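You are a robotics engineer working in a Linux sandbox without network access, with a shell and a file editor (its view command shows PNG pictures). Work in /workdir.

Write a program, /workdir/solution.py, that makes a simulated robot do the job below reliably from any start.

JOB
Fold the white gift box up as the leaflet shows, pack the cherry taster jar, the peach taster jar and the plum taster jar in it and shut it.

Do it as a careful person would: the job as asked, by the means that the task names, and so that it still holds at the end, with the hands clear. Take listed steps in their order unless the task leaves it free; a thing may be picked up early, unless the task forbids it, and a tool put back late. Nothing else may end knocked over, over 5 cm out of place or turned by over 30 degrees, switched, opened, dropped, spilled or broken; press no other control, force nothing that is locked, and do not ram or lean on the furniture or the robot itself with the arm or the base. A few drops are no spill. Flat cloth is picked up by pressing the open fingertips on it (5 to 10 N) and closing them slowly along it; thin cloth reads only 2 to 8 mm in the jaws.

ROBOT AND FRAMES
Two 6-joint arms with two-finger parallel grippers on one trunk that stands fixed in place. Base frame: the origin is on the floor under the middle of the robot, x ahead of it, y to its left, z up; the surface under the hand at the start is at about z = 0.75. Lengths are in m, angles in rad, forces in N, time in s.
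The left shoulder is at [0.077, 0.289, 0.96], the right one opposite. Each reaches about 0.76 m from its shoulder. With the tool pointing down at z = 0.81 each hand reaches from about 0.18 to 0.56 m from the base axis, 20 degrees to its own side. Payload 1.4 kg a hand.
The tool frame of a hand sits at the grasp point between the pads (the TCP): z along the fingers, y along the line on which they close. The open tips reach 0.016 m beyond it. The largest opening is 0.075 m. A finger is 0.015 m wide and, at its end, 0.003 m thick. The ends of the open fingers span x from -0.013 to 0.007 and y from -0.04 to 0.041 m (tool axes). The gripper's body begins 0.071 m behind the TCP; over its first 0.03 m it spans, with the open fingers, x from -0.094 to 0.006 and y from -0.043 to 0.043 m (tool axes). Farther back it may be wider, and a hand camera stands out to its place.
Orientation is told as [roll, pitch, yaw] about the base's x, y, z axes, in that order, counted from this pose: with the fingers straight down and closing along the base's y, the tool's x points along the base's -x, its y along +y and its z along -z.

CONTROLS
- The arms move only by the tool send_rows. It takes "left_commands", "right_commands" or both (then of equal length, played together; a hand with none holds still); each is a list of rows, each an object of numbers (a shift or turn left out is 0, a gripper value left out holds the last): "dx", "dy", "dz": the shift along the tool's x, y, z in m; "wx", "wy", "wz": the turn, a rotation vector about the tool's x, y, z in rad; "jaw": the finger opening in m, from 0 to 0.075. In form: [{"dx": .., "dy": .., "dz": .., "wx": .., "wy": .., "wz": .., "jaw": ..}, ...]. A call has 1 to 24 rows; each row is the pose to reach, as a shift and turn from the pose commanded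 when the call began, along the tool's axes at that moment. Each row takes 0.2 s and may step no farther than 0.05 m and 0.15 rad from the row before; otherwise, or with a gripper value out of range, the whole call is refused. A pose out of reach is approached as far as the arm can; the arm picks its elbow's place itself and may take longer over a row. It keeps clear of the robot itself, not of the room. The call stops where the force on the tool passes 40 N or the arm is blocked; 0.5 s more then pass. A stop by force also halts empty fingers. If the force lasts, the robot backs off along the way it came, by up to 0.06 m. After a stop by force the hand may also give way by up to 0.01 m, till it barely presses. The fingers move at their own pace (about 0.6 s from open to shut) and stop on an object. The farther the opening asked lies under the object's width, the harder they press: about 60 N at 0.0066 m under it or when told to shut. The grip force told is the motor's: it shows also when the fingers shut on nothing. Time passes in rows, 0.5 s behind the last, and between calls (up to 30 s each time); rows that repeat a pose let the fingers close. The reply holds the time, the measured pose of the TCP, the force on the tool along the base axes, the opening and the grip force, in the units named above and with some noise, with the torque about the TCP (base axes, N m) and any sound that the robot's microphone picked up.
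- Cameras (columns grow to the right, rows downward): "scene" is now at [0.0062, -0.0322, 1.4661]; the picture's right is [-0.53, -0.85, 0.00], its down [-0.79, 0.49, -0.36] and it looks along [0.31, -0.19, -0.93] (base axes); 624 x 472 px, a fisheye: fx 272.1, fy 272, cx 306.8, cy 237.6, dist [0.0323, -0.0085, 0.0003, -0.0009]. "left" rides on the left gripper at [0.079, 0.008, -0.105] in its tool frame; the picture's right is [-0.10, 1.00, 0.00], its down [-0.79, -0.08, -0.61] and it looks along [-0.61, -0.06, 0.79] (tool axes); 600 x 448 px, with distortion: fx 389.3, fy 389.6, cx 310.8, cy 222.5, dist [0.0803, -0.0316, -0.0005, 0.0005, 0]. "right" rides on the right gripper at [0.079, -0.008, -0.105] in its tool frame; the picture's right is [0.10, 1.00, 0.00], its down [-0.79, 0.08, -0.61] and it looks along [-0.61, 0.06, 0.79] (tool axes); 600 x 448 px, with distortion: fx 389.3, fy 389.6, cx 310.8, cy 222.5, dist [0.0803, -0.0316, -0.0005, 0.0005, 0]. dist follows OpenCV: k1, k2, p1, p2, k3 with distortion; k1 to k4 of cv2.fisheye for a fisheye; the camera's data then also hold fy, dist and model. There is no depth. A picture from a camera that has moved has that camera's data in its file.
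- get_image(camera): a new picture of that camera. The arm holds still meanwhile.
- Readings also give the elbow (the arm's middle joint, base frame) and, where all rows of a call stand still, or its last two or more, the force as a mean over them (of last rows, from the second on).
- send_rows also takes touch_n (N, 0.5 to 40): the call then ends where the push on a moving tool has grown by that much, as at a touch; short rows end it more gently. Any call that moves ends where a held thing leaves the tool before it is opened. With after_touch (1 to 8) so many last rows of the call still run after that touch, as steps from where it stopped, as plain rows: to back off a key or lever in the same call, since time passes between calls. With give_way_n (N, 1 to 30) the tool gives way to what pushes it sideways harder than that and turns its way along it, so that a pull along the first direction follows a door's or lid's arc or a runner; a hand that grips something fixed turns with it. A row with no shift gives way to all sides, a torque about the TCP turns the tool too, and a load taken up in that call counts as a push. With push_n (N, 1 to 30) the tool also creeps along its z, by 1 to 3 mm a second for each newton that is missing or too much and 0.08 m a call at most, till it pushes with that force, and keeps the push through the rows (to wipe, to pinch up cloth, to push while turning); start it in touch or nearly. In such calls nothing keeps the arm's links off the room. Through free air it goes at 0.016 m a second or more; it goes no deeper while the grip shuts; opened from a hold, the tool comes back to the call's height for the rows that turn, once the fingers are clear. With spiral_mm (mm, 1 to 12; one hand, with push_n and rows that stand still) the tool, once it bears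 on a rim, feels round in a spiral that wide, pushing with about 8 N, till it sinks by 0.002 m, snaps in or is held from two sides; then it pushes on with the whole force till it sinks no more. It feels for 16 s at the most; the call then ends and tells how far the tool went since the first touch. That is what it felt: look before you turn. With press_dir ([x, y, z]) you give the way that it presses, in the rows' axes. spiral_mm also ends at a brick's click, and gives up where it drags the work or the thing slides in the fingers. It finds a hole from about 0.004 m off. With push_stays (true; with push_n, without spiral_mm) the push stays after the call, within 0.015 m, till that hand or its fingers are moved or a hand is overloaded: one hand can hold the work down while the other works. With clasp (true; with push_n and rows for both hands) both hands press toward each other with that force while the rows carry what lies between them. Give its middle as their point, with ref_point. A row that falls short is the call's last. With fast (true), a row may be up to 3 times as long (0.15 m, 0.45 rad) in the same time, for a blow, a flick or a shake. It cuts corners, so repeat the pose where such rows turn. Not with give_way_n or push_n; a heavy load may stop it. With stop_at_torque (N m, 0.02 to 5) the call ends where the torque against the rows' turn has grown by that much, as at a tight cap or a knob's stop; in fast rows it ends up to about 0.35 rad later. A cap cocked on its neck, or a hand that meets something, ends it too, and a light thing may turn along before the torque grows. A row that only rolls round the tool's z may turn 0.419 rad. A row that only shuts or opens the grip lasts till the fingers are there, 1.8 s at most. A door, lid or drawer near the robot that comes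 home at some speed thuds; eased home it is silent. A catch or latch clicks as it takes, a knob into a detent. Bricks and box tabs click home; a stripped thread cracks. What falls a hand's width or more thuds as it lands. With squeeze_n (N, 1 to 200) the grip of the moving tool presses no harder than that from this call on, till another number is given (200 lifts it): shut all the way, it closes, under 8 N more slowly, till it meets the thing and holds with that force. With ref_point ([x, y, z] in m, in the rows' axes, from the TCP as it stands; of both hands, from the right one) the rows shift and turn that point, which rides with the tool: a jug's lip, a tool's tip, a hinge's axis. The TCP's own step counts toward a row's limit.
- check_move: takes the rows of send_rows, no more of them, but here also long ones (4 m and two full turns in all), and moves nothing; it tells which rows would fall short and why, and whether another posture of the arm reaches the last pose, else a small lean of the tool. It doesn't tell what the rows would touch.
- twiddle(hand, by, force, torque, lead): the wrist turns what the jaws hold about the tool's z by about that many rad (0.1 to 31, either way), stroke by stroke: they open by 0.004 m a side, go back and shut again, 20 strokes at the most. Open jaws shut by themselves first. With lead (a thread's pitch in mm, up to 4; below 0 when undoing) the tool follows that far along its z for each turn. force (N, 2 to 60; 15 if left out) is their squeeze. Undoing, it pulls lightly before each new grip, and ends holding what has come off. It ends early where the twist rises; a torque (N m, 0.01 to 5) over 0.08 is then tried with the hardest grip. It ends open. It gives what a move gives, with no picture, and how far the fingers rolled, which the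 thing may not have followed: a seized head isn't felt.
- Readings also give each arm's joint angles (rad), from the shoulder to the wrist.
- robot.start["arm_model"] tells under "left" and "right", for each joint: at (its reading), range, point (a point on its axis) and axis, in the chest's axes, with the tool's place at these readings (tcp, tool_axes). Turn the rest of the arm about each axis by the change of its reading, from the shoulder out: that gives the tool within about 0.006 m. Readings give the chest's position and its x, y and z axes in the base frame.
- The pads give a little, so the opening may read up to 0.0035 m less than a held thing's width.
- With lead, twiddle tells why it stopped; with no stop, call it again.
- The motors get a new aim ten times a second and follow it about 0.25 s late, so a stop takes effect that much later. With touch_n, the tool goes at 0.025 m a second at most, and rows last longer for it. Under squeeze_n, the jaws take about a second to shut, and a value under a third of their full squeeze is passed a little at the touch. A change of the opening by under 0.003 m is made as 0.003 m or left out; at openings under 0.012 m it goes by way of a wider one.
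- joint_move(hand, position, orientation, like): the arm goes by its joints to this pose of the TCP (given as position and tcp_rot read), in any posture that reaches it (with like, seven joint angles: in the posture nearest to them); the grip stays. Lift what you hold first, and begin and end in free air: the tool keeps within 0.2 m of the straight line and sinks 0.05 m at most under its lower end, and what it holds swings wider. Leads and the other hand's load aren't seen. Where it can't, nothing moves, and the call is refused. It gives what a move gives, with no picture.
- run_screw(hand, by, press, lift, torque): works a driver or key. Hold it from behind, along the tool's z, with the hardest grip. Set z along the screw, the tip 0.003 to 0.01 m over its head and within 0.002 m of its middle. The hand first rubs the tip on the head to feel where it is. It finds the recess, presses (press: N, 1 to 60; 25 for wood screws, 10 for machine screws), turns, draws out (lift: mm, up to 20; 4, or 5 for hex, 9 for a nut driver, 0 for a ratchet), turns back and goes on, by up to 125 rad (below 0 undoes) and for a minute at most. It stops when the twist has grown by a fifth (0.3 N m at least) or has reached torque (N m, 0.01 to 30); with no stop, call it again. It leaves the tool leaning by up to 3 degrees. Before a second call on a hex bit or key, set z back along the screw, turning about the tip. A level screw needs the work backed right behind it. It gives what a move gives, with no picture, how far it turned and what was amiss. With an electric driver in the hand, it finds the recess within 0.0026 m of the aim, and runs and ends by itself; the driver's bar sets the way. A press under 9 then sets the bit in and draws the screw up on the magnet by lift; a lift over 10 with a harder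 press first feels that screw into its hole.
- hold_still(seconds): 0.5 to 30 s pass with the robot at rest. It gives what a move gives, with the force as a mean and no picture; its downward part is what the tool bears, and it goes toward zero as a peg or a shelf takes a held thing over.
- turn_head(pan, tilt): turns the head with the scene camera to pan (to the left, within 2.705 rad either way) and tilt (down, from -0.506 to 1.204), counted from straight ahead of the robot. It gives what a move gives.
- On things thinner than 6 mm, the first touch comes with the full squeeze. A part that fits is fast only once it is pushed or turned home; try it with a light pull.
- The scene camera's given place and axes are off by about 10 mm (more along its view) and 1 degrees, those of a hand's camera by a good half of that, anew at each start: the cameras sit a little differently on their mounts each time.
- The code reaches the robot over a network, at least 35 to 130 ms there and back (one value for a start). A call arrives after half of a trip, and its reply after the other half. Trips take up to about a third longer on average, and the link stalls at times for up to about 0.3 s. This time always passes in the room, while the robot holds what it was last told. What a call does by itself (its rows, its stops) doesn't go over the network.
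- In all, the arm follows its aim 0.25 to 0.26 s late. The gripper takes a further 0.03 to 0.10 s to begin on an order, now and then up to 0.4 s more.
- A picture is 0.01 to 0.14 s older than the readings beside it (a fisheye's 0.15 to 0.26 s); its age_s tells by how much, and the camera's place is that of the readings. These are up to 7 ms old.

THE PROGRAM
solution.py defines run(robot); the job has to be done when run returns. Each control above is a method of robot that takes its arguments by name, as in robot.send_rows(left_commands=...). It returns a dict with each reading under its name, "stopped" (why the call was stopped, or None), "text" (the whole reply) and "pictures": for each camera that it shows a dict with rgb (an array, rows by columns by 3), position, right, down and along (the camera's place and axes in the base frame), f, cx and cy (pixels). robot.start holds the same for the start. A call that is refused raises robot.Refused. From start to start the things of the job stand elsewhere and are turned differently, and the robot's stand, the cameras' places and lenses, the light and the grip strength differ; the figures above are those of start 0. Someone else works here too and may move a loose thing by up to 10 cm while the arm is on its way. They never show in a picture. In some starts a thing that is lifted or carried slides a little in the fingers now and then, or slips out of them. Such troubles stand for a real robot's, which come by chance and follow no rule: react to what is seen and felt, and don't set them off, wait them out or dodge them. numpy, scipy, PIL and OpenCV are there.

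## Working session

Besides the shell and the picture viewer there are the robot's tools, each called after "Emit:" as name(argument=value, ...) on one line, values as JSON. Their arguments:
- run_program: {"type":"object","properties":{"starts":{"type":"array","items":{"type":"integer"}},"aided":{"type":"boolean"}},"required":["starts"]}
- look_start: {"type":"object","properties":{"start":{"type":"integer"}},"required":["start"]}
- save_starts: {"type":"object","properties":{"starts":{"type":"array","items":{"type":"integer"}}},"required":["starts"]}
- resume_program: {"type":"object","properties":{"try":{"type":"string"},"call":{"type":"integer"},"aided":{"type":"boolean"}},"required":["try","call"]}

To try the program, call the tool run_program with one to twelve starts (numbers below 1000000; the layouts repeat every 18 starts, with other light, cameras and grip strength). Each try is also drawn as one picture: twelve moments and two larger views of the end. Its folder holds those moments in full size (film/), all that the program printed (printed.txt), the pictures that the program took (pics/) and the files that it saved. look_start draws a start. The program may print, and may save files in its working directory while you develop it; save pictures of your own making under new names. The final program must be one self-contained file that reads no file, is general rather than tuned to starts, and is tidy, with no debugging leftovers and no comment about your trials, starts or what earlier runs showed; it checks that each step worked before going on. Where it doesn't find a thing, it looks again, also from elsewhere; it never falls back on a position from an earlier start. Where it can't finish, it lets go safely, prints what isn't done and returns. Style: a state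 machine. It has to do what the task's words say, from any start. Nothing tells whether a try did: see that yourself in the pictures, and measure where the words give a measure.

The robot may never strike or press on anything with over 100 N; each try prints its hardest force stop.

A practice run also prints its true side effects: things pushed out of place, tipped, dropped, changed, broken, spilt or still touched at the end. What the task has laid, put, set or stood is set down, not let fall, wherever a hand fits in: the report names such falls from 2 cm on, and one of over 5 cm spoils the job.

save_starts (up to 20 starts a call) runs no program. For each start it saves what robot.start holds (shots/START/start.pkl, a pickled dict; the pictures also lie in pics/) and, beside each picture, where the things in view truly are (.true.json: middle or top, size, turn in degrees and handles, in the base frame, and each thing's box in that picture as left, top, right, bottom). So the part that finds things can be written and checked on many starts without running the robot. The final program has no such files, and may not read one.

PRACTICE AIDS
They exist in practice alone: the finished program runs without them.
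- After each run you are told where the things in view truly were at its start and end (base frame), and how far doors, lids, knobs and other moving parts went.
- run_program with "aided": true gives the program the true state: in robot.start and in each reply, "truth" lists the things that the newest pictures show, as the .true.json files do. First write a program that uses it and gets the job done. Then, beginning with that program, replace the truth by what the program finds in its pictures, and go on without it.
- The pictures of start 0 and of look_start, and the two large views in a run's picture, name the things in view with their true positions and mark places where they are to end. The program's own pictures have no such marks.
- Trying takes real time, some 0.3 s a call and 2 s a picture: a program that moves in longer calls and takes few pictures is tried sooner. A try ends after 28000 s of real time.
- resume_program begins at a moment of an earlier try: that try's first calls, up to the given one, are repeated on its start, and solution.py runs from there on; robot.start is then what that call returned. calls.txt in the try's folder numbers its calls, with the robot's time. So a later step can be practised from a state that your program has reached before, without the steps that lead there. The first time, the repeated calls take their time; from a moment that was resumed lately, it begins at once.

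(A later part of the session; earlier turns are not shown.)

Emit:
run_program(starts=[1,2,3,11], aided=true)

```text
start 1: the program ran to its end; ended at 3181 s after 1367 calls; force stops 0; side effects: none; picture: runs/073_start1/film.png
truly, at the start (base frame, m): white gift box middle [0.388, 0.21, 0.751], turned -102.0 degrees; cherry taster jar middle [0.422, -0.252, 0.773], turned 51.0 degrees; white gift box inside top [0.392, 0.209, 0.753], turned -102.0 degrees; peach taster jar middle [0.359, -0.202, 0.773], turned 51.0 degrees; plum taster jar middle [0.297, -0.152, 0.773], turned 51.0 degrees; white gift box front wall middle [0.308, 0.226, 0.751], turned to 0.0 degrees (shut 90.0, open 0.0); white gift box right front ear middle [0.286, 0.116, 0.751], turned to -0.0 degrees (shut 90.0, open 0.0); white gift box right outer wall middle [0.363, 0.088, 0.751], turned to -0.0 degrees (shut 90.0, open 0.0); white gift box back wall middle [0.468, 0.193, 0.751], turned to -0.0 degrees (shut 90.0, open 0.0); white gift box right wall top middle [0.356, 0.055, 0.751], turned to -0.0 degrees (shut 90.0, open 0.0); white gift box right back ear middle [0.444, 0.083, 0.751], turned to 0.0 degrees (shut 90.0, open 0.0); white gift box left front ear middle [0.332, 0.336, 0.751], turned to -0.0 degrees (shut 90.0, open 0.0); white gift box left outer wall middle [0.413, 0.331, 0.751], turned to -0.0 degrees (shut 90.0, open 0.0); white gift box right inner wall middle [0.349, 0.023, 0.751], turned to -0.0 degrees (shut 90.0, open 0.0); taster jar tray middle [0.359, -0.202, 0.755], turned 51.0 degrees; white gift box left back ear middle [0.489, 0.303, 0.751], turned to 0.0 degrees (shut 90.0, open 0.0)
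truly, at the end (base frame, m): white gift box middle [0.482, -0.023, 0.751], turned -95.0 degrees; cherry taster jar middle [0.47, 0.024, 0.772], turned 29.0 degrees; white gift box inside top [0.486, -0.024, 0.753], turned -95.0 degrees; peach taster jar middle [0.471, -0.023, 0.772], turned -127.0 degrees; plum taster jar middle [0.47, -0.064, 0.772], turned 28.0 degrees; taster jar tray middle [0.345, -0.224, 0.755], turned 60.0 degrees; white gift box right lid wing middle [0.498, -0.115, 0.859], turned to 67.7 degrees (shut 90.0, open 0.0); white gift box right wall top middle [0.475, -0.113, 0.813], turned to 88.4 degrees (shut 90.0, open 0.0); white gift box right outer wall middle [0.475, -0.117, 0.782], turned to 89.5 degrees (shut 90.0, open 0.0); white gift box right inner wall middle [0.475, -0.109, 0.783], turned to 90.9 degrees (shut 90.0, open 0.0)
truly, parts that move: white gift box front wall turns from 90 (shut) to 0 (open) degrees: 0 at the start, 0 to 160.1 on the way, 89.5 at the end; white gift box right front ear turns from 90 (shut) to 0 (open) degrees: -0 at the start, -75 to 166.5 on the way, 89.4 at the end; white gift box right outer wall turns from 90 (shut) to 0 (open) degrees: -0 at the start, -5.1 to 90.4 on the way, 89.5 at the end; white gift box back wall turns from 90 (shut) to 0 (open) degrees: -0 at the start, -0.1 to 145.9 on the way, 90.3 at the end; white gift box right wall top turns from 90 (shut) to 0 (open) degrees: -0 at the start, -0 to 99.1 on the way, 88.4 at the end; white gift box right back ear turns from 90 (shut) to 0 (open) degrees: 0 at the start, -9 to 154 on the way, 89.4 at the end; white gift box left front ear turns from 90 (shut) to 0 (open) degrees: -0 at the start, -75 to 172 on the way, 89.4 at the end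; white gift box left outer wall turns from 90 (shut) to 0 (open) degrees: -0 at the start, -0 to 90.2 on the way, 89.6 at the end
look3 sh0.79 F=90 B=90 L=10 TK=70 rfe=89 rbe=82 rW=68 rO=90 rT=91 rI=96 lfe=93 lbe=92 lW=68 lO=90 lT=89 lI=98 box(0.467 -0.029 0.749 y-95 t0) ERR -15 -6 y0.0 rbe-7 rI+4 lT+4 cpu 1
3055 -- PLAN n1309 
3055 TROUBLE plan: no way to crease the right wing
3055 -- RECOVER n1309 
3066 -- INSPECT n1311 
3072 look3 sh0.82 F=90 B=90 L=10 TK=71 rfe=89 rbe=82 rW=68 rO=90 rT=92 rI=96 lfe=93 lbe=91 lW=69 lO=90 lT=89 lI=98 box(0.468 -0.029 0.749 y-95 t0) ERR -14 -6 y-0.0 rbe-7 rI+5 cpu 1
3072 -- PLAN n1317 
3072 TROUBLE plan: no way to crease the right wing
3072 -- RECOVER n1317 
3082 -- INSPECT n1319 
3088 look3 sh0.78 F=90 B=90 L=9 TK=71 rfe=89 rbe=83 rW=68 rO=90 rT=91 rI=96 lfe=93 lbe=91 lW=68 lO=90 lT=89 lI=98 box(0.467 -0.029 0.749 y-95 t0) ERR -15 -6 y0.0 rbe-6 rI+4 cpu 1
3088 -- PLAN n1325 
3088 TROUBLE plan: no way to crease the right wing
3088 -- RECOVER n1325 
3098 -- INSPECT n1327 
3104 look3 sh0.79 F=90 B=90 L=9 TK=71 rfe=89 rbe=83 rW=68 rO=90 rT=92 rI=96 lfe=93 lbe=91 lW=68 lO=90 lT=89 lI=98 box(0.467 -0.029 0.749 y-95 t0) ERR -15 -6 y0.0 rbe-6 rI+5 lT+4 cpu 1
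3104 -- PLAN n1333 
3104 TROUBLE plan: no way to crease the right wing
3104 -- RECOVER n1333 
3114 -- INSPECT n1335 
3120 look3 sh0.77 F=90 B=90 L=10 TK=71 rfe=89 rbe=82 rW=69 rO=90 rT=92 rI=96 lfe=93 lbe=91 lW=69 lO=90 lT=89 lI=98 box(0.465 -0.029 0.749 y-95 t0) ERR -17 -6 y0.3 rbe-6 rI+5 lT+4 cpu 1
3120 -- PLAN n1341 
3120 TROUBLE plan: no way to crease the right wing
3120 -- RECOVER n1341 
3130 -- INSPECT n1343 
3136 look3 sh0.78 F=90 B=90 L=9 TK=71 rfe=89 rbe=83 rW=69 rO=89 rT=91 rI=96 lfe=93 lbe=91 lW=69 lO=90 lT=89 lI=98 box(0.467 -0.030 0.749 y-95 t0) ERR -15 -7 y0.1 rbe-6 rI+4 lT+4 cpu 1
3136 -- PLAN n1349 
3136 TROUBLE plan: no way to crease the right wing
3136 -- RECOVER n1349 
3146 -- INSPECT n1351 
3153 look3 sh0.76 F=90 B=90 L=10 TK=71 rfe=89 rbe=83 rW=69 rO=89 rT=91 rI=96 lfe=93 lbe=91 lW=69 lO=90 lT=89 lI=98 box(0.467 -0.030 0.749 y-95 t0) ERR -15 -7 y-0.0 rbe-6 rI+4 lT+4 cpu 1
3153 -- PLAN n1357 
3153 TROUBLE plan: no way to crease the right wing
3153 -- RECOVER n1357 
3164 -- INSPECT n1359 
3171 look3 sh0.79 F=90 B=90 L=9 TK=71 rfe=89 rbe=82 rW=68 rO=90 rT=92 rI=96 lfe=93 lbe=91 lW=73 lO=90 lT=89 lI=98 box(0.467 -0.030 0.749 y-95 t0) ERR -15 -7 y0.0 rbe-7 rI+5 lW+4 cpu 1
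3171 -- PLAN n1365 
3171 TROUBLE plan: no way to crease the right wing
3171 -- FINISH n1365 
3181 END ['crease the right wing', 'crease the left wing', 'shut the lid'] rO=90 rT=88 rI=91 rW=68 (482 -23 y-95 t0) cpu 995

start 2: the program ran to its end; ended at 1930 s after 819 calls; force stops 0; side effects: none; picture: runs/073_start2/film.png
truly, at the start (base frame, m): white gift box middle [0.389, 0.171, 0.751], turned -64.0 degrees; cherry taster jar middle [0.385, -0.25, 0.773], turned -68.0 degrees; white gift box inside top [0.393, 0.173, 0.753], turned -64.0 degrees; peach taster jar middle [0.459, -0.22, 0.773], turned -68.0 degrees; plum taster jar middle [0.533, -0.189, 0.773], turned -68.0 degrees; white gift box front wall middle [0.315, 0.136, 0.751], turned to 0.0 degrees (shut 90.0, open 0.0); white gift box right front ear middle [0.365, 0.035, 0.751], turned to -0.0 degrees (shut 90.0, open 0.0); white gift box left front ear middle [0.267, 0.238, 0.751], turned to -0.0 degrees (shut 90.0, open 0.0); white gift box right outer wall middle [0.443, 0.06, 0.751], turned to -0.0 degrees (shut 90.0, open 0.0); white gift box left outer wall middle [0.335, 0.283, 0.751], turned to -0.0 degrees (shut 90.0, open 0.0); white gift box back wall middle [0.463, 0.207, 0.751], turned to -0.0 degrees (shut 90.0, open 0.0); white gift box right wall top middle [0.458, 0.029, 0.751], turned to -0.0 degrees (shut 90.0, open 0.0); white gift box left wall top middle [0.32, 0.313, 0.751], turned to -0.0 degrees (shut 90.0, open 0.0); white gift box right back ear middle [0.51, 0.105, 0.751], turned to 0.0 degrees (shut 90.0, open 0.0); white gift box right inner wall middle [0.472, 0.0, 0.751], turned to -0.0 degrees (shut 90.0, open 0.0); white gift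 box left back ear middle [0.412, 0.308, 0.751], turned to 0.0 degrees (shut 90.0, open 0.0)
truly, at the end (base frame, m): white gift box middle [0.449, -0.011, 0.751], turned -92.0 degrees; cherry taster jar middle [0.441, 0.038, 0.772], turned 45.0 degrees; white gift box inside top [0.453, -0.011, 0.753], turned -92.0 degrees; peach taster jar middle [0.44, -0.01, 0.772], turned 19.0 degrees; plum taster jar middle [0.441, -0.062, 0.772], turned 22.0 degrees; taster jar tray middle [0.459, -0.22, 0.755], turned -68.0 degrees; white gift box right lid wing middle [0.47, -0.102, 0.859], turned to 67.5 degrees (shut 90.0, open 0.0); white gift box right wall top middle [0.446, -0.101, 0.813], turned to 88.2 degrees (shut 90.0, open 0.0); white gift box right outer wall middle [0.446, -0.104, 0.782], turned to 89.5 degrees (shut 90.0, open 0.0); white gift box right inner wall middle [0.446, -0.097, 0.783], turned to 91.1 degrees (shut 90.0, open 0.0); white gift box left lid wing middle [0.476, 0.079, 0.859], turned to 67.8 degrees (shut 90.0, open 0.0); white gift box left wall top middle [0.452, 0.079, 0.813], turned to 86.1 degrees (shut 90.0, open 0.0); white gift box left front ear middle [0.424, 0.08, 0.78], turned to 89.4 degrees (shut 90.0, open 0.0)
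truly, parts that move: white gift box front wall turns from 90 (shut) to 0 (open) degrees: 0 at the start, 0 to 160.1 on the way, 90.3 at the end; white gift box right front ear turns from 90 (shut) to 0 (open) degrees: -0 at the start, -75.1 to 171.1 on the way, 89.4 at the end; white gift box left front ear turns from 90 (shut) to 0 (open) degrees: -0 at the start, -75.1 to 167.3 on the way, 89.4 at the end; white gift box right outer wall turns from 90 (shut) to 0 (open) degrees: -0 at the start, -0 to 90 on the way, 89.5 at the end; white gift box left outer wall turns from 90 (shut) to 0 (open) degrees: -0 at the start, -0 to 90.4 on the way, 89.6 at the end; white gift box back wall turns from 90 (shut) to 0 (open) degrees: -0 at the start, -0 to 147.6 on the way, 90.6 at the end; white gift box right wall top turns from 90 (shut) to 0 (open) degrees: -0 at the start, -0 to 98.5 on the way, 88.2 at the end; white gift box left wall top turns from 90 (shut) to 0 (open) degrees: -0 at the start, -0 to 98.9 on the way, 86.1 at the end
93 lfe=94 lbe=99 lW=68 lO=90 lT=90 lI=93 box(0.441 -0.013 0.749 y-92 t0) ERR -8 -2 y-0.3 rbe-7 lfe+4 lbe+9 lT+4 cpu 1
1803 -- PLAN n761 
1803 TROUBLE plan: no way to crease the right wing
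1803 -- RECOVER n761 
1813 -- INSPECT n763 
1819 look3 sh0.81 F=90 B=91 L=7 TK=67 rfe=93 rbe=83 rW=68 rO=90 rT=90 rI=93 lfe=94 lbe=100 lW=68 lO=90 lT=90 lI=93 box(0.441 -0.014 0.749 y-92 t0) ERR -8 -3 y-0.3 rbe-6 lfe+4 lbe+10 lT+4 cpu 1
1819 -- PLAN n769 
1819 TROUBLE plan: no way to crease the right wing
1819 -- RECOVER n769 
1829 -- INSPECT n771 
1836 look3 sh0.85 F=90 B=91 L=6 TK=68 rfe=93 rbe=83 rW=68 rO=90 rT=90 rI=93 lfe=94 lbe=99 lW=68 lO=90 lT=90 lI=93 box(0.441 -0.013 0.749 y-92 t0) ERR -8 -2 y-0.3 rbe-6 lfe+4 lbe+9 lT+4 cpu 1
1836 -- PLAN n777 
1836 TROUBLE plan: no way to crease the right wing
1836 -- RECOVER n777 
1846 -- INSPECT n779 
1852 look3 sh0.79 F=90 B=91 L=6 TK=68 rfe=93 rbe=82 rW=68 rO=90 rT=90 rI=93 lfe=94 lbe=100 lW=69 lO=89 lT=90 lI=93 box(0.441 -0.014 0.750 y-92 t0) ERR -8 -3 y-0.4 rbe-7 lfe+4 lbe+10 lT+4 cpu 1
1852 -- PLAN n785 
1852 TROUBLE plan: no way to crease the right wing
1852 -- RECOVER n785 
1863 -- INSPECT n787 
1869 look3 sh0.81 F=91 B=91 L=7 TK=67 rfe=93 rbe=82 rW=70 rO=90 rT=90 rI=94 lfe=94 lbe=101 lW=68 lO=89 lT=90 lI=93 box(0.441 -0.014 0.749 y-92 t1) ERR -8 -3 y-0.2 rbe-7 lfe+4 lbe+11 lT+4 cpu 1
1869 -- PLAN n793 
1869 TROUBLE plan: no way to crease the right wing
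1869 -- RECOVER n793 
1879 -- INSPECT n795 
1885 look3 sh0.80 F=90 B=91 L=7 TK=67 rfe=93 rbe=82 rW=67 rO=90 rT=90 rI=94 lfe=94 lbe=100 lW=67 lO=90 lT=91 lI=94 box(0.441 -0.013 0.749 y-92 t0) ERR -8 -2 y-0.2 rbe-7 lfe+4 lbe+10 lT+4 cpu 1
1885 -- PLAN n801 
1885 TROUBLE plan: no way to crease the right wing
1885 -- RECOVER n801 
1895 -- INSPECT n803 
1902 look3 sh0.74 F=90 B=91 L=7 TK=67 rfe=93 rbe=82 rW=67 rO=90 rT=90 rI=94 lfe=94 lbe=100 lW=68 lO=90 lT=91 lI=94 box(0.440 -0.013 0.750 y-92 t0) ERR -9 -2 y-0.3 rbe-7 lfe+4 lbe+10 lT+4 cpu 1
1902 -- PLAN n809 
1902 TROUBLE plan: no way to crease the right wing
1902 -- RECOVER n809 
1913 -- INSPECT n811 
1919 look3 sh0.76 F=90 B=91 L=7 TK=68 rfe=93 rbe=81 rW=68 rO=90 rT=90 rI=94 lfe=94 lbe=101 lW=69 lO=90 lT=91 lI=94 box(0.441 -0.014 0.750 y-92 t0) ERR -8 -3 y-0.3 rbe-8 lfe+4 lbe+11 lT+5 cpu 1
1919 -- PLAN n817 
1919 TROUBLE plan: no way to crease the right wing
1919 -- FINISH n817 
1929 END ['crease the right wing', 'crease the left wing', 'shut the lid'] lfe=89 lT=86 lW=68 rO=90 rT=88 rI=91 rW=68 (449 -11 y-92 t0) cpu 562

start 3: the program ran to its end; ended at 1790 s after 931 calls; force stops 1, the hardest at 40 N; side effects: none; picture: runs/073_start3/film.png
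truly, at the start (base frame, m): white gift box middle [0.393, 0.142, 0.751], turned -56.0 degrees; cherry taster jar middle [0.543, -0.19, 0.773], turned 86.0 degrees; white gift box inside top [0.396, 0.145, 0.753], turned -56.0 degrees; peach taster jar middle [0.463, -0.185, 0.773], turned 86.0 degrees; plum taster jar middle [0.383, -0.18, 0.773], turned 86.0 degrees; white gift box front wall middle [0.325, 0.097, 0.751], turned to 0.0 degrees (shut 90.0, open 0.0); white gift box left front ear middle [0.263, 0.19, 0.751], turned to -0.0 degrees (shut 90.0, open 0.0); white gift box left outer wall middle [0.324, 0.245, 0.751], turned to -0.0 degrees (shut 90.0, open 0.0); white gift box left wall top middle [0.305, 0.273, 0.751], turned to -0.0 degrees (shut 90.0, open 0.0); white gift box left inner wall middle [0.286, 0.3, 0.751], turned to -0.0 degrees (shut 90.0, open 0.0); white gift box right front ear middle [0.389, 0.004, 0.751], turned to -0.0 degrees (shut 90.0, open 0.0); white gift box back wall middle [0.461, 0.188, 0.751], turned to -0.0 degrees (shut 90.0, open 0.0); white gift box left back ear middle [0.397, 0.281, 0.751], turned to 0.0 degrees (shut 90.0, open 0.0); white gift box right outer wall middle [0.462, 0.04, 0.751], turned to -0.0 degrees (shut 90.0, open 0.0); white gift box right wall top middle [0.481, 0.012, 0.751], turned to -0.0 degrees (shut 90.0, open 0.0); white gift box right back ear middle [0.523, 0.094, 0.751], turned to 0.0 degrees (shut 90.0, open 0.0)
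truly, at the end (base frame, m): white gift box middle [0.445, 0.181, 0.751], turned 32.0 degrees; cherry taster jar middle [0.543, -0.19, 0.773], turned 86.0 degrees; white gift box inside top [0.443, 0.185, 0.753], turned 32.0 degrees; peach taster jar middle [0.463, -0.185, 0.773], turned 86.0 degrees; plum taster jar middle [0.383, -0.18, 0.773], turned 86.0 degrees; white gift box tuck flap middle [0.387, 0.275, 0.93], turned to 0.9 degrees (shut 90.0, open 0.0); white gift box lid middle [0.399, 0.255, 0.857], turned to 0.1 degrees (shut 90.0, open 0.0); white gift box left lid wing middle [0.311, 0.2, 0.857], turned to 0.0 degrees (shut 90.0, open 0.0); white gift box right lid wing middle [0.488, 0.31, 0.857], turned to 0.0 degrees (shut 90.0, open 0.0); white gift box back wall middle [0.413, 0.233, 0.781], turned to 71.4 degrees (shut 90.0, open 0.0); white gift box left back ear middle [0.317, 0.175, 0.778], turned to -5.8 degrees (shut 90.0, open 0.0); white gift box right back ear middle [0.507, 0.294, 0.778], turned to -5.9 degrees (shut 90.0, open 0.0); taster jar tray middle [0.463, -0.185, 0.755], turned 86.0 degrees; white gift box left outer wall middle [0.34, 0.116, 0.752], turned to 0.0 degrees (shut 90.0, open 0.0); white gift box left wall top middle [0.311, 0.098, 0.752], turned to 0.4 degrees (shut 90.0, open 0.0); white gift box left inner wall middle [0.283, 0.08, 0.752], turned to 0.0 degrees (shut 90.0, open 0.0)
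truly, parts that move: white gift box front wall turns from 90 (shut) to 0 (open) degrees: 0 at the start, 0 to 160.2 on the way, 85.9 at the end; white gift box left front ear turns from 90 (shut) to 0 (open) degrees: -0 at the start, -75.5 to 1.1 on the way, -42.1 at the end; white gift box left outer wall turns from 90 (shut) to 0 (open) degrees: -0 at the start, -0 to 3.9 on the way, 0 at the end; white gift box left wall top turns from 90 (shut) to 0 (open) degrees: -0 at the start, -0.1 to 0.6 on the way, 0.4 at the end; white gift box left inner wall turns from 90 (shut) to 0 (open) degrees: -0 at the start, -0 to 0.1 on the way, 0 at the end; white gift box right front ear turns from 90 (shut) to 0 (open) degrees: -0 at the start, -75.5 to -0 on the way, -42.6 at the end; white gift box back wall turns from 90 (shut) to 0 (open) degrees: -0 at the start, -0 to 145 on the way, 71.4 at the end; white gift box left back ear turns from 90 (shut) to 0 (open) degrees: 0 at the start, -19.9 to 0.1 on the way, -5.8 at the end
e out
1683 -- RECOVER n873 
1696 -- INSPECT n875 
1704 look3 sh0.04 F=72 B=105 L=5 TK=2 rfe=-43 rbe=-17 rI=2 lfe=-42 lbe=-12 lO=4 lT=2 lI=3 box(0.491 0.504 0.751 y149 t1) ERR 44 325 y115.9 F-13 B+33 L+4 rbe-11 lbe-5 cpu 1
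1709 look3 sh0.08 F=87 B=86 L=-4 TK=3 rfe=-43 rbe=-7 rO=3 rI=2 lfe=-44 lbe=-2 lO=4 lI=1 box(0.425 0.561 0.752 y161 t1) ERR -22 382 y127.9 B+14 L-4 lO+4 cpu 3
1715 look3 sh0.11 F=72 B=81 L=3 TK=3 rfe=-42 rbe=8 lfe=-42 lbe=18 box(0.373 0.207 0.751 y-55 t0) ERR -74 28 y-88.0 F-13 B+9 rbe+13 lbe+23 cpu 2
1721 look3 sh0.14 F=76 B=109 L=-2 TK=-10 rfe=-28 rbe=-12 rO=-7 rT=-5 rI=2 lfe=-42 lbe=-17 lW=4 lO=-6 box(0.245 0.246 0.749 y-65 t1) ERR -200 65 y-96.6 F-9 B+37 TK-10 rfe+15 rbe-6 rO-6 rT-5 lbe-11 lO-5 cpu 4
1728 look3 sh0.07 F=95 B=80 L=-12 TK=-4 rfe=-41 rbe=14 rW=-4 rO=-11 rT=-6 lfe=-42 lbe=8 lW=6 lO=-4 box(0.376 0.262 0.753 y-45 t1) ERR -69 81 y-77.2 F+8 B+8 L-11 TK-5 rbe+19 rW-4 rO-10 rT-6 lbe+13 lW+5 lO-4 cpu 5
1728 TROUBLE inspect: the box can't be made out
1728 -- RECOVER n901 
1741 -- INSPECT n903 
1749 look3 sh0.04 F=67 L=-5 TK=2 rfe=-27 rbe=23 rO=2 rI=2 lfe=-43 lbe=-27 lO=2 box(0.464 0.467 0.751 y115 t1) ERR 19 286 y82.5 F-18 B-70 L-4 rfe+15 rbe+28 lbe-20 cpu 2
1755 look3 sh0.05 F=74 B=86 TK=2 rfe=-43 rbe=-12 lfe=-29 lbe=-11 box(0.336 0.237 0.749 y138 t2) ERR -109 56 y106.4 F-12 B+14 rbe-5 lfe+12 lbe-5 cpu 3
1761 look3 sh0.06 F=67 B=85 L=-10 TK=2 rfe=-42 rbe=8 lfe=-42 lbe=3 box(0.394 0.256 0.751 y-45 t1) ERR -51 75 y-77.0 F-18 B+14 L-9 rbe+14 lbe+8 cpu 3
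1767 look3 sh0.08 F=71 B=82 L=-5 TK=11 rfe=-42 rbe=-2 rO=5 lfe=-26 lbe=-6 lO=-12 lT=-11 lI=-5 box(0.286 0.222 0.754 y148 t2) ERR -159 41 y115.6 F-14 B+10 L-4 TK+9 rO+4 lfe+16 lO-11 lT-11 lI-5 cpu 4
1775 look3 sh0.09 F=46 B=84 L=4 TK=7 rfe=-42 rbe=3 rO=8 rT=11 rI=8 lfe=-42 lbe=3 lW=10 lO=4 lT=2 lI=3 box(0.476 0.512 0.750 y160 t3) ERR 32 329 y128.0 F-40 B+13 L+4 TK+5 rbe+8 rO+7 rT+10 rI+8 lbe+8 lW+10 lO+4 cpu 5
1775 TROUBLE inspect: the box can't be made out
1775 -- FINISH n929 
1789 END ['fold the right front ear in', 'fold the right back ear in', 'fold the left front ear in', 'fold the left back ear in', 'raise the right side wall', 'raise the left side wall', 'roll the right side wall over', 'roll the left side wall over', 'pack the cherry jar', 'pack the peach jar', 'pack the plum jar', 'fold the right wing', 'fold the left wing', 'fold the tuck', 'crease the tuck', 'crease the right wing', 'crease the left wing', 'shut the lid'] B=71 lfe=-42 lbe=-6 rbe=-6 (445 181 y32 t0) cpu 733

start 11: the program ran to its end; ended at 2328 s after 924 calls; force stops 1, the hardest at 40 N; side effects: none; picture: runs/073_start11/film.png
truly, at the start (base frame, m): white gift box middle [0.34, 0.17, 0.751], turned -64.0 degrees; cherry taster jar middle [0.503, -0.14, 0.773], turned 85.0 degrees; white gift box inside top [0.344, 0.171, 0.753], turned -64.0 degrees; peach taster jar middle [0.423, -0.134, 0.773], turned 85.0 degrees; plum taster jar middle [0.344, -0.127, 0.773], turned 85.0 degrees; white gift box front wall middle [0.267, 0.134, 0.751], turned to 0.0 degrees (shut 90.0, open 0.0); taster jar tray middle [0.423, -0.134, 0.755], turned 85.0 degrees; white gift box right front ear middle [0.317, 0.033, 0.751], turned to -0.0 degrees (shut 90.0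, open 0.0); white gift box right outer wall middle [0.395, 0.058, 0.751], turned to -0.0 degrees (shut 90.0, open 0.0); white gift box left front ear middle [0.218, 0.235, 0.751], turned to -0.0 degrees (shut 90.0, open 0.0); white gift box back wall middle [0.414, 0.206, 0.751], turned to -0.0 degrees (shut 90.0, open 0.0); white gift box right inner wall middle [0.424, -0.002, 0.751], turned to -0.0 degrees (shut 90.0, open 0.0); white gift box left outer wall middle [0.286, 0.281, 0.751], turned to -0.0 degrees (shut 90.0, open 0.0); white gift box right wall top middle [0.41, 0.028, 0.751], turned to -0.0 degrees (shut 90.0, open 0.0); white gift box right back ear middle [0.462, 0.104, 0.751], turned to 0.0 degrees (shut 90.0, open 0.0); white gift box left wall top middle [0.271, 0.311, 0.751], turned to -0.0 degrees (shut 90.0, open 0.0)
truly, at the end (base frame, m): white gift box middle [0.412, 0.114, 0.751], turned -55.0 degrees; cherry taster jar middle [0.374, 0.158, 0.772], turned 6.0 degrees; white gift box inside top [0.415, 0.117, 0.753], turned -55.0 degrees; peach taster jar middle [0.403, 0.124, 0.772], turned 36.0 degrees; plum taster jar middle [0.44, 0.093, 0.772], turned -71.0 degrees; white gift box left lid wing middle [0.378, 0.201, 0.859], turned to 67.8 degrees (shut 90.0, open 0.0); white gift box left wall top middle [0.36, 0.188, 0.812], turned to 92.9 degrees (shut 90.0, open 0.0); white gift box left outer wall middle [0.358, 0.191, 0.782], turned to 89.6 degrees (shut 90.0, open 0.0); white gift box left inner wall middle [0.362, 0.185, 0.782], turned to 86.4 degrees (shut 90.0, open 0.0); white gift box tuck flap middle [0.419, 0.119, 0.918], turned to 66.5 degrees (shut 90.0, open 0.0); white gift box lid middle [0.447, 0.139, 0.862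], turned to 8.3 degrees (shut 90.0, open 0.0); white gift box back wall middle [0.454, 0.143, 0.782], turned to 90.9 degrees (shut 90.0, open 0.0); taster jar tray middle [0.423, -0.134, 0.755], turned 85.0 degrees; white gift box front wall middle [0.369, 0.085, 0.782], turned to 89.7 degrees (shut 90.0, open 0.0)
truly, parts that move: white gift box front wall turns from 90 (shut) to 0 (open) degrees: 0 at the start, 0 to 160.4 on the way, 89.7 at the end; white gift box right front ear turns from 90 (shut) to 0 (open) degrees: -0 at the start, -76 to 170.8 on the way, 89.4 at the end; white gift box right outer wall turns from 90 (shut) to 0 (open) degrees: -0 at the start, -0 to 90.4 on the way, 89.6 at the end; white gift box left front ear turns from 90 (shut) to 0 (open) degrees: -0 at the start, -76 to 171.9 on the way, 89.4 at the end; white gift box back wall turns from 90 (shut) to 0 (open) degrees: -0 at the start, -0 to 145.2 on the way, 90.9 at the end; white gift box right inner wall turns from 90 (shut) to 0 (open) degrees: -0 at the start, -0 to 110.6 on the way, 86.6 at the end; white gift box left outer wall turns from 90 (shut) to 0 (open) degrees: -0 at the start, -0 to 90.4 on the way, 89.6 at the end; white gift box right wall top turns from 90 (shut) to 0 (open) degrees: -0 at the start, -0.1 to 99 on the way, 92.8 at the end
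T+14 lI-36 cpu 1
2192 -- PLAN n866 
2192 TROUBLE plan: no way to crease the right wing
2192 -- RECOVER n866 
2202 -- INSPECT n868 
2209 look3 sh0.76 F=90 B=91 L=9 TK=66 rfe=93 rbe=78 rW=64 rO=90 rT=93 rI=94 lfe=81 lbe=82 lW=69 lO=90 lT=108 lI=50 box(0.418 0.113 0.750 y-56 t0) ERR 6 -1 y-0.6 rbe-11 rI+7 lfe-8 lbe-7 lT+14 lI-36 cpu 1
2209 -- PLAN n874 
2209 TROUBLE plan: no way to crease the right wing
2209 -- RECOVER n874 
2221 -- INSPECT n876 
2227 look3 sh0.72 F=90 B=90 L=8 TK=68 rfe=93 rbe=78 rW=67 rO=90 rT=93 rI=94 lfe=81 lbe=82 lW=70 lO=90 lT=108 lI=50 box(0.418 0.114 0.751 y-55 t1) ERR 6 -0 y-0.4 rbe-11 rI+7 lfe-7 lbe-7 lT+14 lI-36 cpu 1
2227 -- PLAN n882 
2227 TROUBLE plan: no way to crease the right wing
2227 -- RECOVER n882 
2236 -- INSPECT n884 
2243 look3 sh0.73 F=89 B=90 L=10 TK=66 rfe=93 rbe=78 rW=65 rO=90 rT=93 rI=94 lfe=81 lbe=81 lW=71 lO=90 lT=108 lI=50 box(0.418 0.113 0.751 y-56 t0) ERR 6 -1 y-0.6 rbe-11 rI+7 lfe-8 lbe-8 lT+15 lI-36 cpu 1
2243 -- PLAN n890 
2243 TROUBLE plan: no way to crease the right wing
2243 -- RECOVER n890 
2252 -- INSPECT n892 
2259 look3 sh0.72 F=90 B=90 L=10 TK=66 rfe=94 rbe=78 rW=65 rO=90 rT=93 rI=94 lfe=81 lbe=81 lW=70 lO=90 lT=108 lI=50 box(0.417 0.113 0.750 y-55 t0) ERR 5 -1 y-0.4 rfe+4 rbe-11 rI+7 lfe-8 lbe-8 lT+15 lI-36 cpu 1
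2259 -- PLAN n898 
2259 TROUBLE plan: no way to crease the right wing
2259 -- RECOVER n898 
2269 -- INSPECT n900 
2276 look3 sh0.74 F=90 B=91 L=9 TK=65 rfe=94 rbe=79 rW=65 rO=90 rT=93 rI=94 lfe=81 lbe=81 lW=69 lO=90 lT=108 lI=50 box(0.418 0.113 0.750 y-56 t0) ERR 6 -1 y-0.6 rfe+4 rbe-10 rI+7 lfe-8 lbe-8 lT+15 lI-36 cpu 1
2276 -- PLAN n906 
2276 TROUBLE plan: no way to crease the right wing
2276 -- RECOVER n906 
2287 -- INSPECT n908 
2295 look3 sh0.75 F=90 B=90 L=10 TK=66 rfe=94 rbe=79 rW=65 rO=90 rT=93 rI=94 lfe=82 lbe=82 lW=70 lO=90 lT=108 lI=50 box(0.417 0.113 0.750 y-55 t0) ERR 5 -1 y-0.3 rfe+4 rbe-10 rI+6 lfe-7 lbe-7 lT+15 lI-36 cpu 1
2295 -- PLAN n914 
2295 TROUBLE plan: no way to crease the right wing
2295 -- RECOVER n914 
2307 -- INSPECT n916 
2316 look3 sh0.69 F=90 B=90 L=11 TK=63 rfe=94 rbe=79 rW=63 rO=90 rT=94 rI=94 lfe=82 lbe=82 lW=68 lO=91 lT=108 lI=50 box(0.417 0.114 0.750 y-55 t0) ERR 5 -0 y-0.4 rfe+4 rbe-10 rI+7 lfe-7 lbe-7 lT+15 lI-36 cpu 1
2316 -- PLAN n922 
2316 TROUBLE plan: no way to crease the right wing
2316 -- FINISH n922 
2328 END ['crease the right wing', 'crease the left wing', 'shut the lid'] F=90 B=91 L=8 TK=66 lO=90 lT=93 lI=86 lW=68 (412 114 y-55 t0) cpu 738
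```

```bash
cd /workdir; cat /tmp/idA.txt | grep -v '^  x' | cut -c1-700; grep -v -e '   \. ' -e '^[0-9]* -- ' -e '^[0-9]* do ' runs/073_start2/printed.txt | cut -c1-200 | head -85
```

```text
The box is folded, packed and shut.
== 0 226s moves 10 sim 929: B:l2/0.6 F:l4/0.8 >(0.39,0.05,29) B:r3/0.8 F:l4/1.2 >(0.45,0.06,-12) B:l0/1.6 >(0.37,0.12,-53) rfe:l9/1.0 rbe:l21/0.5 >(0.40,0.13,51) lfe:l11/1.1 >(0.44,0.15,93) lbe:l17/0.6 rO:l0/1.8 >(0.44,0.16,53) lO:l0/1.6 >(0.42,0.16,-72)~ rO:l7/0.7 >(0.39,0.02,-88) lO:r12/0.6 jar:r6/0.8 jar:r7/0.8 >(0.39,0.03,-116) jar:r2/0.9 rW:l7/0.7 >(0.39,0.02,-96) lW:r4/0.9 TK:l1/0.9 TK:l1/1.5 rW:l15/0.7 lW:r11/1.2 L:r2/1.5
Traceback (most recent call last):
  File "/workdir/tools/ideal.py", line 44, in <module>
    c=layout(s,bool(os.environ.get('REAL'))); t=time.time(); c.counts['troubles']=22; c.run(State.PLAN)
                                                                                      ~~~~~^^^^^^^^^^^^
  File "<string>", line 106, in run
  File "<string>", line 201, in on_reseat
  File "/workdir/tools/ideal.py", line 21, in perform
    if self.real: return Packer.perform(self,ch)
                         ~~~~~~~~~~~~~~^^^^^^^^^
  File "<string>", line 123, in perform
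  File "<string>", line 69, in travel
  File "<string>", line 94, in settle
KeyError: 'right_joint angles'
109 cal 0.8277398271897988  box(0.382 0.168 0.750 y-64 t0) |  (389 171 y-64 t0) {'cherry': array([ 0.373, -0.25 ,  0.754]), 'peach': array([ 0.447, -0.22 ,  0.754]), 'plum': array([ 0.522, -0.192,  0.
109 plan lift the floor off the table: l cost 7 room 0.50 cpu 4 -> (0.41 0.16 5)
145 moved (0.401 0.166 0.750 y-7 t0) (0.413 0.175 0.750 y-20 t0) | true  (417 177 y-19 t0)
153 look3 sh0.95  box(0.409 0.174 0.751 y-19 t0) ERR -8 -3 y-0.3  cpu 1
153 plan lift the floor off the table: l cost 22 room -0.15 cpu 4 -> (0.41 0.17 6)
174 moved (0.409 0.171 0.750 y7 t0) (0.424 0.171 0.750 y-8 t0) | true  (426 171 y-8 t0)
181 look3 sh0.95  box(0.419 0.168 0.751 y-8 t0) ERR -7 -3 y-0.3  cpu 0
181 plan lift the floor off the table: l cost 2 room 0.67 cpu 2 
212 look3 sh0.94 B=7 box(0.419 0.169 0.758 y-8 t8) ERR -8 -3 y-0.0  cpu 1
212 plan raise the front wall: l cost 2 room 0.86 cpu 3 
241 look3 sh0.91 F=40 B=8 rfe=-1 box(0.418 0.170 0.758 y-8 t9) ERR -8 -3 y-0.2  cpu 2
241 plan raise the back wall: l cost 368 room -1.22 cpu 9 -> (0.40 0.08 32)
273 moved (0.395 0.078 0.750 y32 t0) (0.401 0.096 0.750 y23 t0) | true F=30 B=10 (409 101 y24 t10)
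280 look3 sh0.88 F=30 B=9 box(0.399 0.099 0.760 y24 t10) ERR -10 -2 y0.1  cpu 1
280 plan raise the back wall: r cost 7 room 0.67 cpu 4 
310 moved (0.399 0.099 0.760 y24 t10) (0.409 0.055 0.789 y10 t48) | true F=30 B=48 (408 101 y25 t0)
322 look3 sh0.97 F=29 B=48 TK=3 lfe=-1 box(0.401 0.098 0.750 y25 t0) ERR -7 -3 y-0.2  cpu 3
329 look3 sh0.98 F=30 B=48 TK=3 lfe=-1 box(0.399 0.099 0.751 y25 t0) ERR -9 -2 y-0.1  cpu 2
329 plan crease the front wall: l cost 0 room 1.54 cpu 2 
375 look3 sh0.96 F=95 B=47 TK=2 rfe=-42 lfe=-42 box(0.399 0.099 0.751 y25 t0) ERR -9 -2 y-0.2  cpu 4
375 plan crease the back wall: r cost 662 room -2.92 cpu 3 -> (0.49 0.08 62)
408 look3 sh0.67 F=87 B=47 L=-16 rfe=-42 rW=3 rI=2 lfe=-42 lW=3 lO=-2 lI=2 box(0.488 0.082 0.751 y62 t0) ERR -8 -5 y-0.3 L-16 cpu 2
408 plan crease the back wall: r cost 364 room -1.38 cpu 4 -> (0.44 0.17 -8)
440 look3 sh0.93 F=86 B=47 TK=2 rfe=-42 lfe=-42 box(0.441 0.169 0.750 y-9 t0) ERR -8 -3 y0.1  cpu 2
440 plan crease the back wall: l cost 1 room 1.12 cpu 0 
490 look3 sh0.83 F=86 B=87 rfe=-41 rbe=-12 rO=-1 rI=2 lfe=-41 lbe=-12 box(0.444 0.174 0.750 y-7 t0) ERR -9 -3 y-0.4 rbe-11 cpu 2
490 plan fold the right front ear in: l cost 928 room -1.21 cpu 16 -> (0.34 0.07 110)
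536 look3 sh0.94 F=86 B=82 rfe=-42 rbe=-12 lfe=-42 lbe=-12 lI=1 box(0.343 0.072 0.750 y110 t0) ERR -8 -3 y-0.5  cpu 1
536 plan fold the right front ear in: r cost 13 room 1.02 cpu 2 
575 look3 sh0.87 F=80 B=82 rfe=93 rbe=-12 lfe=-41 lbe=-12 box(0.342 0.073 0.750 y111 t0) ERR -9 -2 y-0.5  cpu 2
575 plan fold the right back ear in: r cost 110 room -0.70 cpu 16 -> (0.35 0.04 74)
618 look3 sh0.88 F=86 B=81 rfe=92 rbe=-12 lfe=-41 lbe=-12 box(0.346 0.046 0.750 y75 t0) ERR -8 -2 y-0.6  cpu 2
618 plan fold the right back ear in: r cost 9 room 0.80 cpu 5 
655 look3 sh0.90 F=86 B=70 rfe=93 rbe=84 lfe=-41 lbe=-12 box(0.346 0.046 0.751 y75 t0) ERR -8 -2 y-0.7  cpu 1
655 plan fold the left front ear in: l cost 19 room 0.62 cpu 3 
697 look3 sh0.84 F=78 B=69 rfe=92 rbe=87 rW=2 lfe=92 lbe=-12 box(0.345 0.046 0.750 y75 t0) ERR -9 -2 y-0.5  cpu 2
697 plan fold the left back ear in: l cost 131 room -1.01 cpu 18 -> (0.41 0.11 97)
741 look3 sh0.74 F=87 B=69 TK=-1 rfe=94 rbe=85 lfe=91 lbe=-11 lI=1 box(0.409 0.110 0.751 y99 t0) ERR -8 -1 y-0.4  cpu 2
741 plan fold the left back ear in: l cost 6 room 1.00 cpu 5 
773 look3 sh0.87 F=86 B=66 TK=-2 rfe=93 rbe=86 lfe=91 lbe=93 lI=2 box(0.408 0.108 0.751 y99 t0) ERR -9 -3 y-0.4  cpu 2
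773 plan raise the right side wall: l cost 0 room 1.72 cpu 1 
802 look3 sh0.85 F=87 B=68 rfe=91 rbe=84 rO=22 lfe=91 lbe=93 lI=2 box(0.407 0.107 0.751 y99 t0) ERR -8 -3 y0.2  cpu 2
802 plan raise the left side wall: l cost 764 room -3.28 cpu 4 -> (0.41 0.11 50)
841 look3 sh0.91 F=86 B=69 rfe=94 rbe=85 rO=22 lfe=91 lbe=93 lI=2 box(0.402 0.113 0.750 y51 t0) ERR -9 -2 y-0.6  cpu 2
841 plan raise the left side wall: l cost 0 room 1.59 cpu 0 
877 look3 sh0.84 F=87 B=69 TK=-3 rfe=97 rbe=86 rO=22 lfe=88 lbe=93 lO=23 box(0.401 0.115 0.751 y52 t0) ERR -8 -2 y-0.2 rfe+5 cpu 4
877 plan roll the right side wall over: r cost 509 room -0.56 cpu 15 -> (0.37 0.13 -74)
923 look3 sh0.92 F=87 B=70 rfe=93 rbe=84 rO=22 lfe=90 lbe=93 lO=23 lI=1 box(0.373 0.132 0.750 y-73 t0) ERR -7 -3 y-0.2  cpu 3
923 plan roll the right side wall over: l cost 9 room 0.69 cpu 6 
996 look3 sh0.76 F=89 B=77 L=19 TK=-8 rfe=93 rbe=84 rW=4 rO=90 rT=88 rI=92 lfe=93 lbe=92 lW=7 lO=23 box(0.373 0.131 0.752 y-73 t0) ERR -9 -2 y-0.0 B-13 L+20 TK-6 rbe-5 rW+4 rT+4 lW+6 cpu 3
996 plan roll the left side wall over: r cost 139 room -1.07 cpu 15 -> (0.38 -0.04 -102)
1040 look3 sh0.79 F=90 B=84 L=8 TK=-3 rfe=93 rbe=84 rW=4 rO=89 rT=88 rI=92 lfe=94 lbe=99 lW=4 lO=22 box(0.377 -0.037 0.752 y-101 t0) ERR -9 -2 y-0.3 B-5 L+8 rbe-5 rW+4 rT+4 lfe+4 lbe+6 cpu 2
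1040 plan roll the left side wall over: r cost 14 room 0.75 cpu 8 
1112 look3 sh0.74 F=90 B=89 L=2 rfe=93 rbe=84 rW=2 rO=89 rT=88 rI=92 lfe=94 lbe=99 lW=3 lO=89 lT=88 lI=92 box(0.379 -0.038 0.750 y-102 t0) ERR -9 -4 y-0.7 rbe-5 rT+4 lfe+4 lbe+9 lT+6 lI-5 cpu 3
1112 plan cherry: r cost 10 room 0.55 cpu 1 
1126 jar cherry 1.55 [ 0.375 -0.253  0.754] true [[0.385, -0.25, 0.773]]
1135 plan cherry: r cost 9 room 0.55 cpu 0 
1150 jar cherry 1.58 [0.382 0.012 0.753] true [[0.39, 0.013, 0.772]]
1150 plan peach: r cost 15 room 0.57 cpu 1 
1158 jar peach 1.00 [ 0.45  -0.22   0.754] true [[0.459, -0.22, 0.773]]
1167 plan peach: r cost 14 room 0.57 cpu 0 
1182 jar peach 0.95 [ 0.373 -0.033  0.753] true [[0.381, -0.033, 0.772]]
1182 plan plum: r cost 45 room -0.17 cpu 5 -> (0.38 -0.04 -129)
1210 look3 sh0.73 F=90 B=90 rfe=93 rbe=84 rO=89 rT=88 rI=92 lfe=94 lbe=100 lW=2 lO=89 lT=88 lI=92 box(0.377 -0.039 0.750 y-129 t0) ERR -9 -5 y0.1 rbe-5 rT+4 lfe+4 lbe+10 lT+6 lI-5 cpu 0
1210 plan plum: r cost 5 room 0.76 cpu 1 
1220 jar plum 0.88 [ 0.524 -0.19   0.754] true [[0.533, -0.189, 0.773]]
1229 plan plum: r cost 3 room 0.76 cpu 0 
1243 jar plum 0.77 [ 0.343 -0.073  0.753] true [[0.35, -0.071, 0.772]]
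1243 plan fold the right wing: l cost 13 room 0.70 cpu 3 
1288 look3 sh0.77 F=90 B=90 rfe=93 rbe=84 rW=68 rO=90 rT=88 rI=92 lfe=94 lbe=100 lO=90 lT=89 lI=92 box(0.380 -0.038 0.749 y-127 t0) ERR -9 -3 y-0.4 rbe-5 rT+4 lfe+4 lbe+10 cpu 1
1288 plan fold the left wing: r cost 1916 room -4.80 cpu 6 -> (0.44 -0.02 -89)
1321 look3 sh0.70 F=90 B=90 TK=2 rfe=93 rbe=83 rW=69 rO=90 rT=88 rI=92 lfe=94 lbe=100 lO=90 lT=89 lI=92 box(0.434 -0.018 0.751 y-91 t1) ERR -9 -4 y-0.9 rbe-6 rT+4 lfe+4 lbe+10 cpu 0
1321 plan fold the left wing: r cost 4 room 0.93 cpu 2 
1365 look3 sh0.81 F=90 B=90 rfe=93 rbe=82 rW=68 rO=90 rT=88 rI=92 lfe=94 lbe=100 lW=69 lO=90 lT=89 lI=92 box(0.439 -0.018 0.750 y-93 t0) ERR -7 -3 y-0.8 rbe-7 rT+4 lfe+4 lbe+10 cpu 1
1365 plan fold the tuck: r cost 2 room 0.74 cpu 2 
1406 look3 sh0.84 F=90 B=91 L=7 TK=37 rfe=93 rbe=82 rW=68 rO=90 rT=89 rI=92 lfe=94 lbe=100 lW=69 lO=90 lT=89 lI=92 box(0.442 -0.013 0.750 y-92 t0) ERR -8 -2 y-0.4 rbe-7 rT+4 lfe+4 lbe+10 cpu 1
1406 plan crease the tuck: l cost 2 room 1.48 cpu 0 
1442 look3 sh0.80 F=90 B=91 L=7 TK=67 rfe=93 rbe=82 rW=68 rO=89 rT=89 rI=92 lfe=94 lbe=100 lW=68 lO=90 lT=89 lI=92 box(0.441 -0.012 0.749 y-92 t0) ERR -8 -1 y-0.2 rbe-7 lfe+4 lbe+10 cpu 1
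1442 plan crease the right wing: l cost 61 room -0.35 cpu 8 -> (0.38 0.01 -72)
1442 TROUBLE reseat: the box can't be moved
1469 look3 sh0.80 F=90 B=91 L=6 TK=68 rfe=93 rbe=82 rW=68 rO=90 rT=89 rI=92 lfe=94 lbe=100 lW=68 lO=90 lT=89 lI=92 box(0.441 -0.013 0.750 y-92 t0) ERR -8 -2 y-0.2 rbe-7 lfe+4 lbe+10 cpu 1
1469 plan crease the right wing: l cost 60 room -0.33 cpu 8 -> (0.38 0.01 -72)
1469 TROUBLE reseat: the box can't be moved
1494 look3 sh0.84 F=90 B=91 L=7 TK=67 rfe=93 rbe=82 rW=68 rO=90 rT=89 rI=92 lfe=94 lbe=100 lW=68 lO=90 lT=89 lI=92 box(0.441 -0.013 0.749 y-92 t0) ERR -8 -2 y-0.3 rbe-7 lfe+4 lbe+10 cpu 1
1494 plan crease the right wing: l cost 65 room -0.37 cpu 7 -> (0.38 0.01 -72)
```

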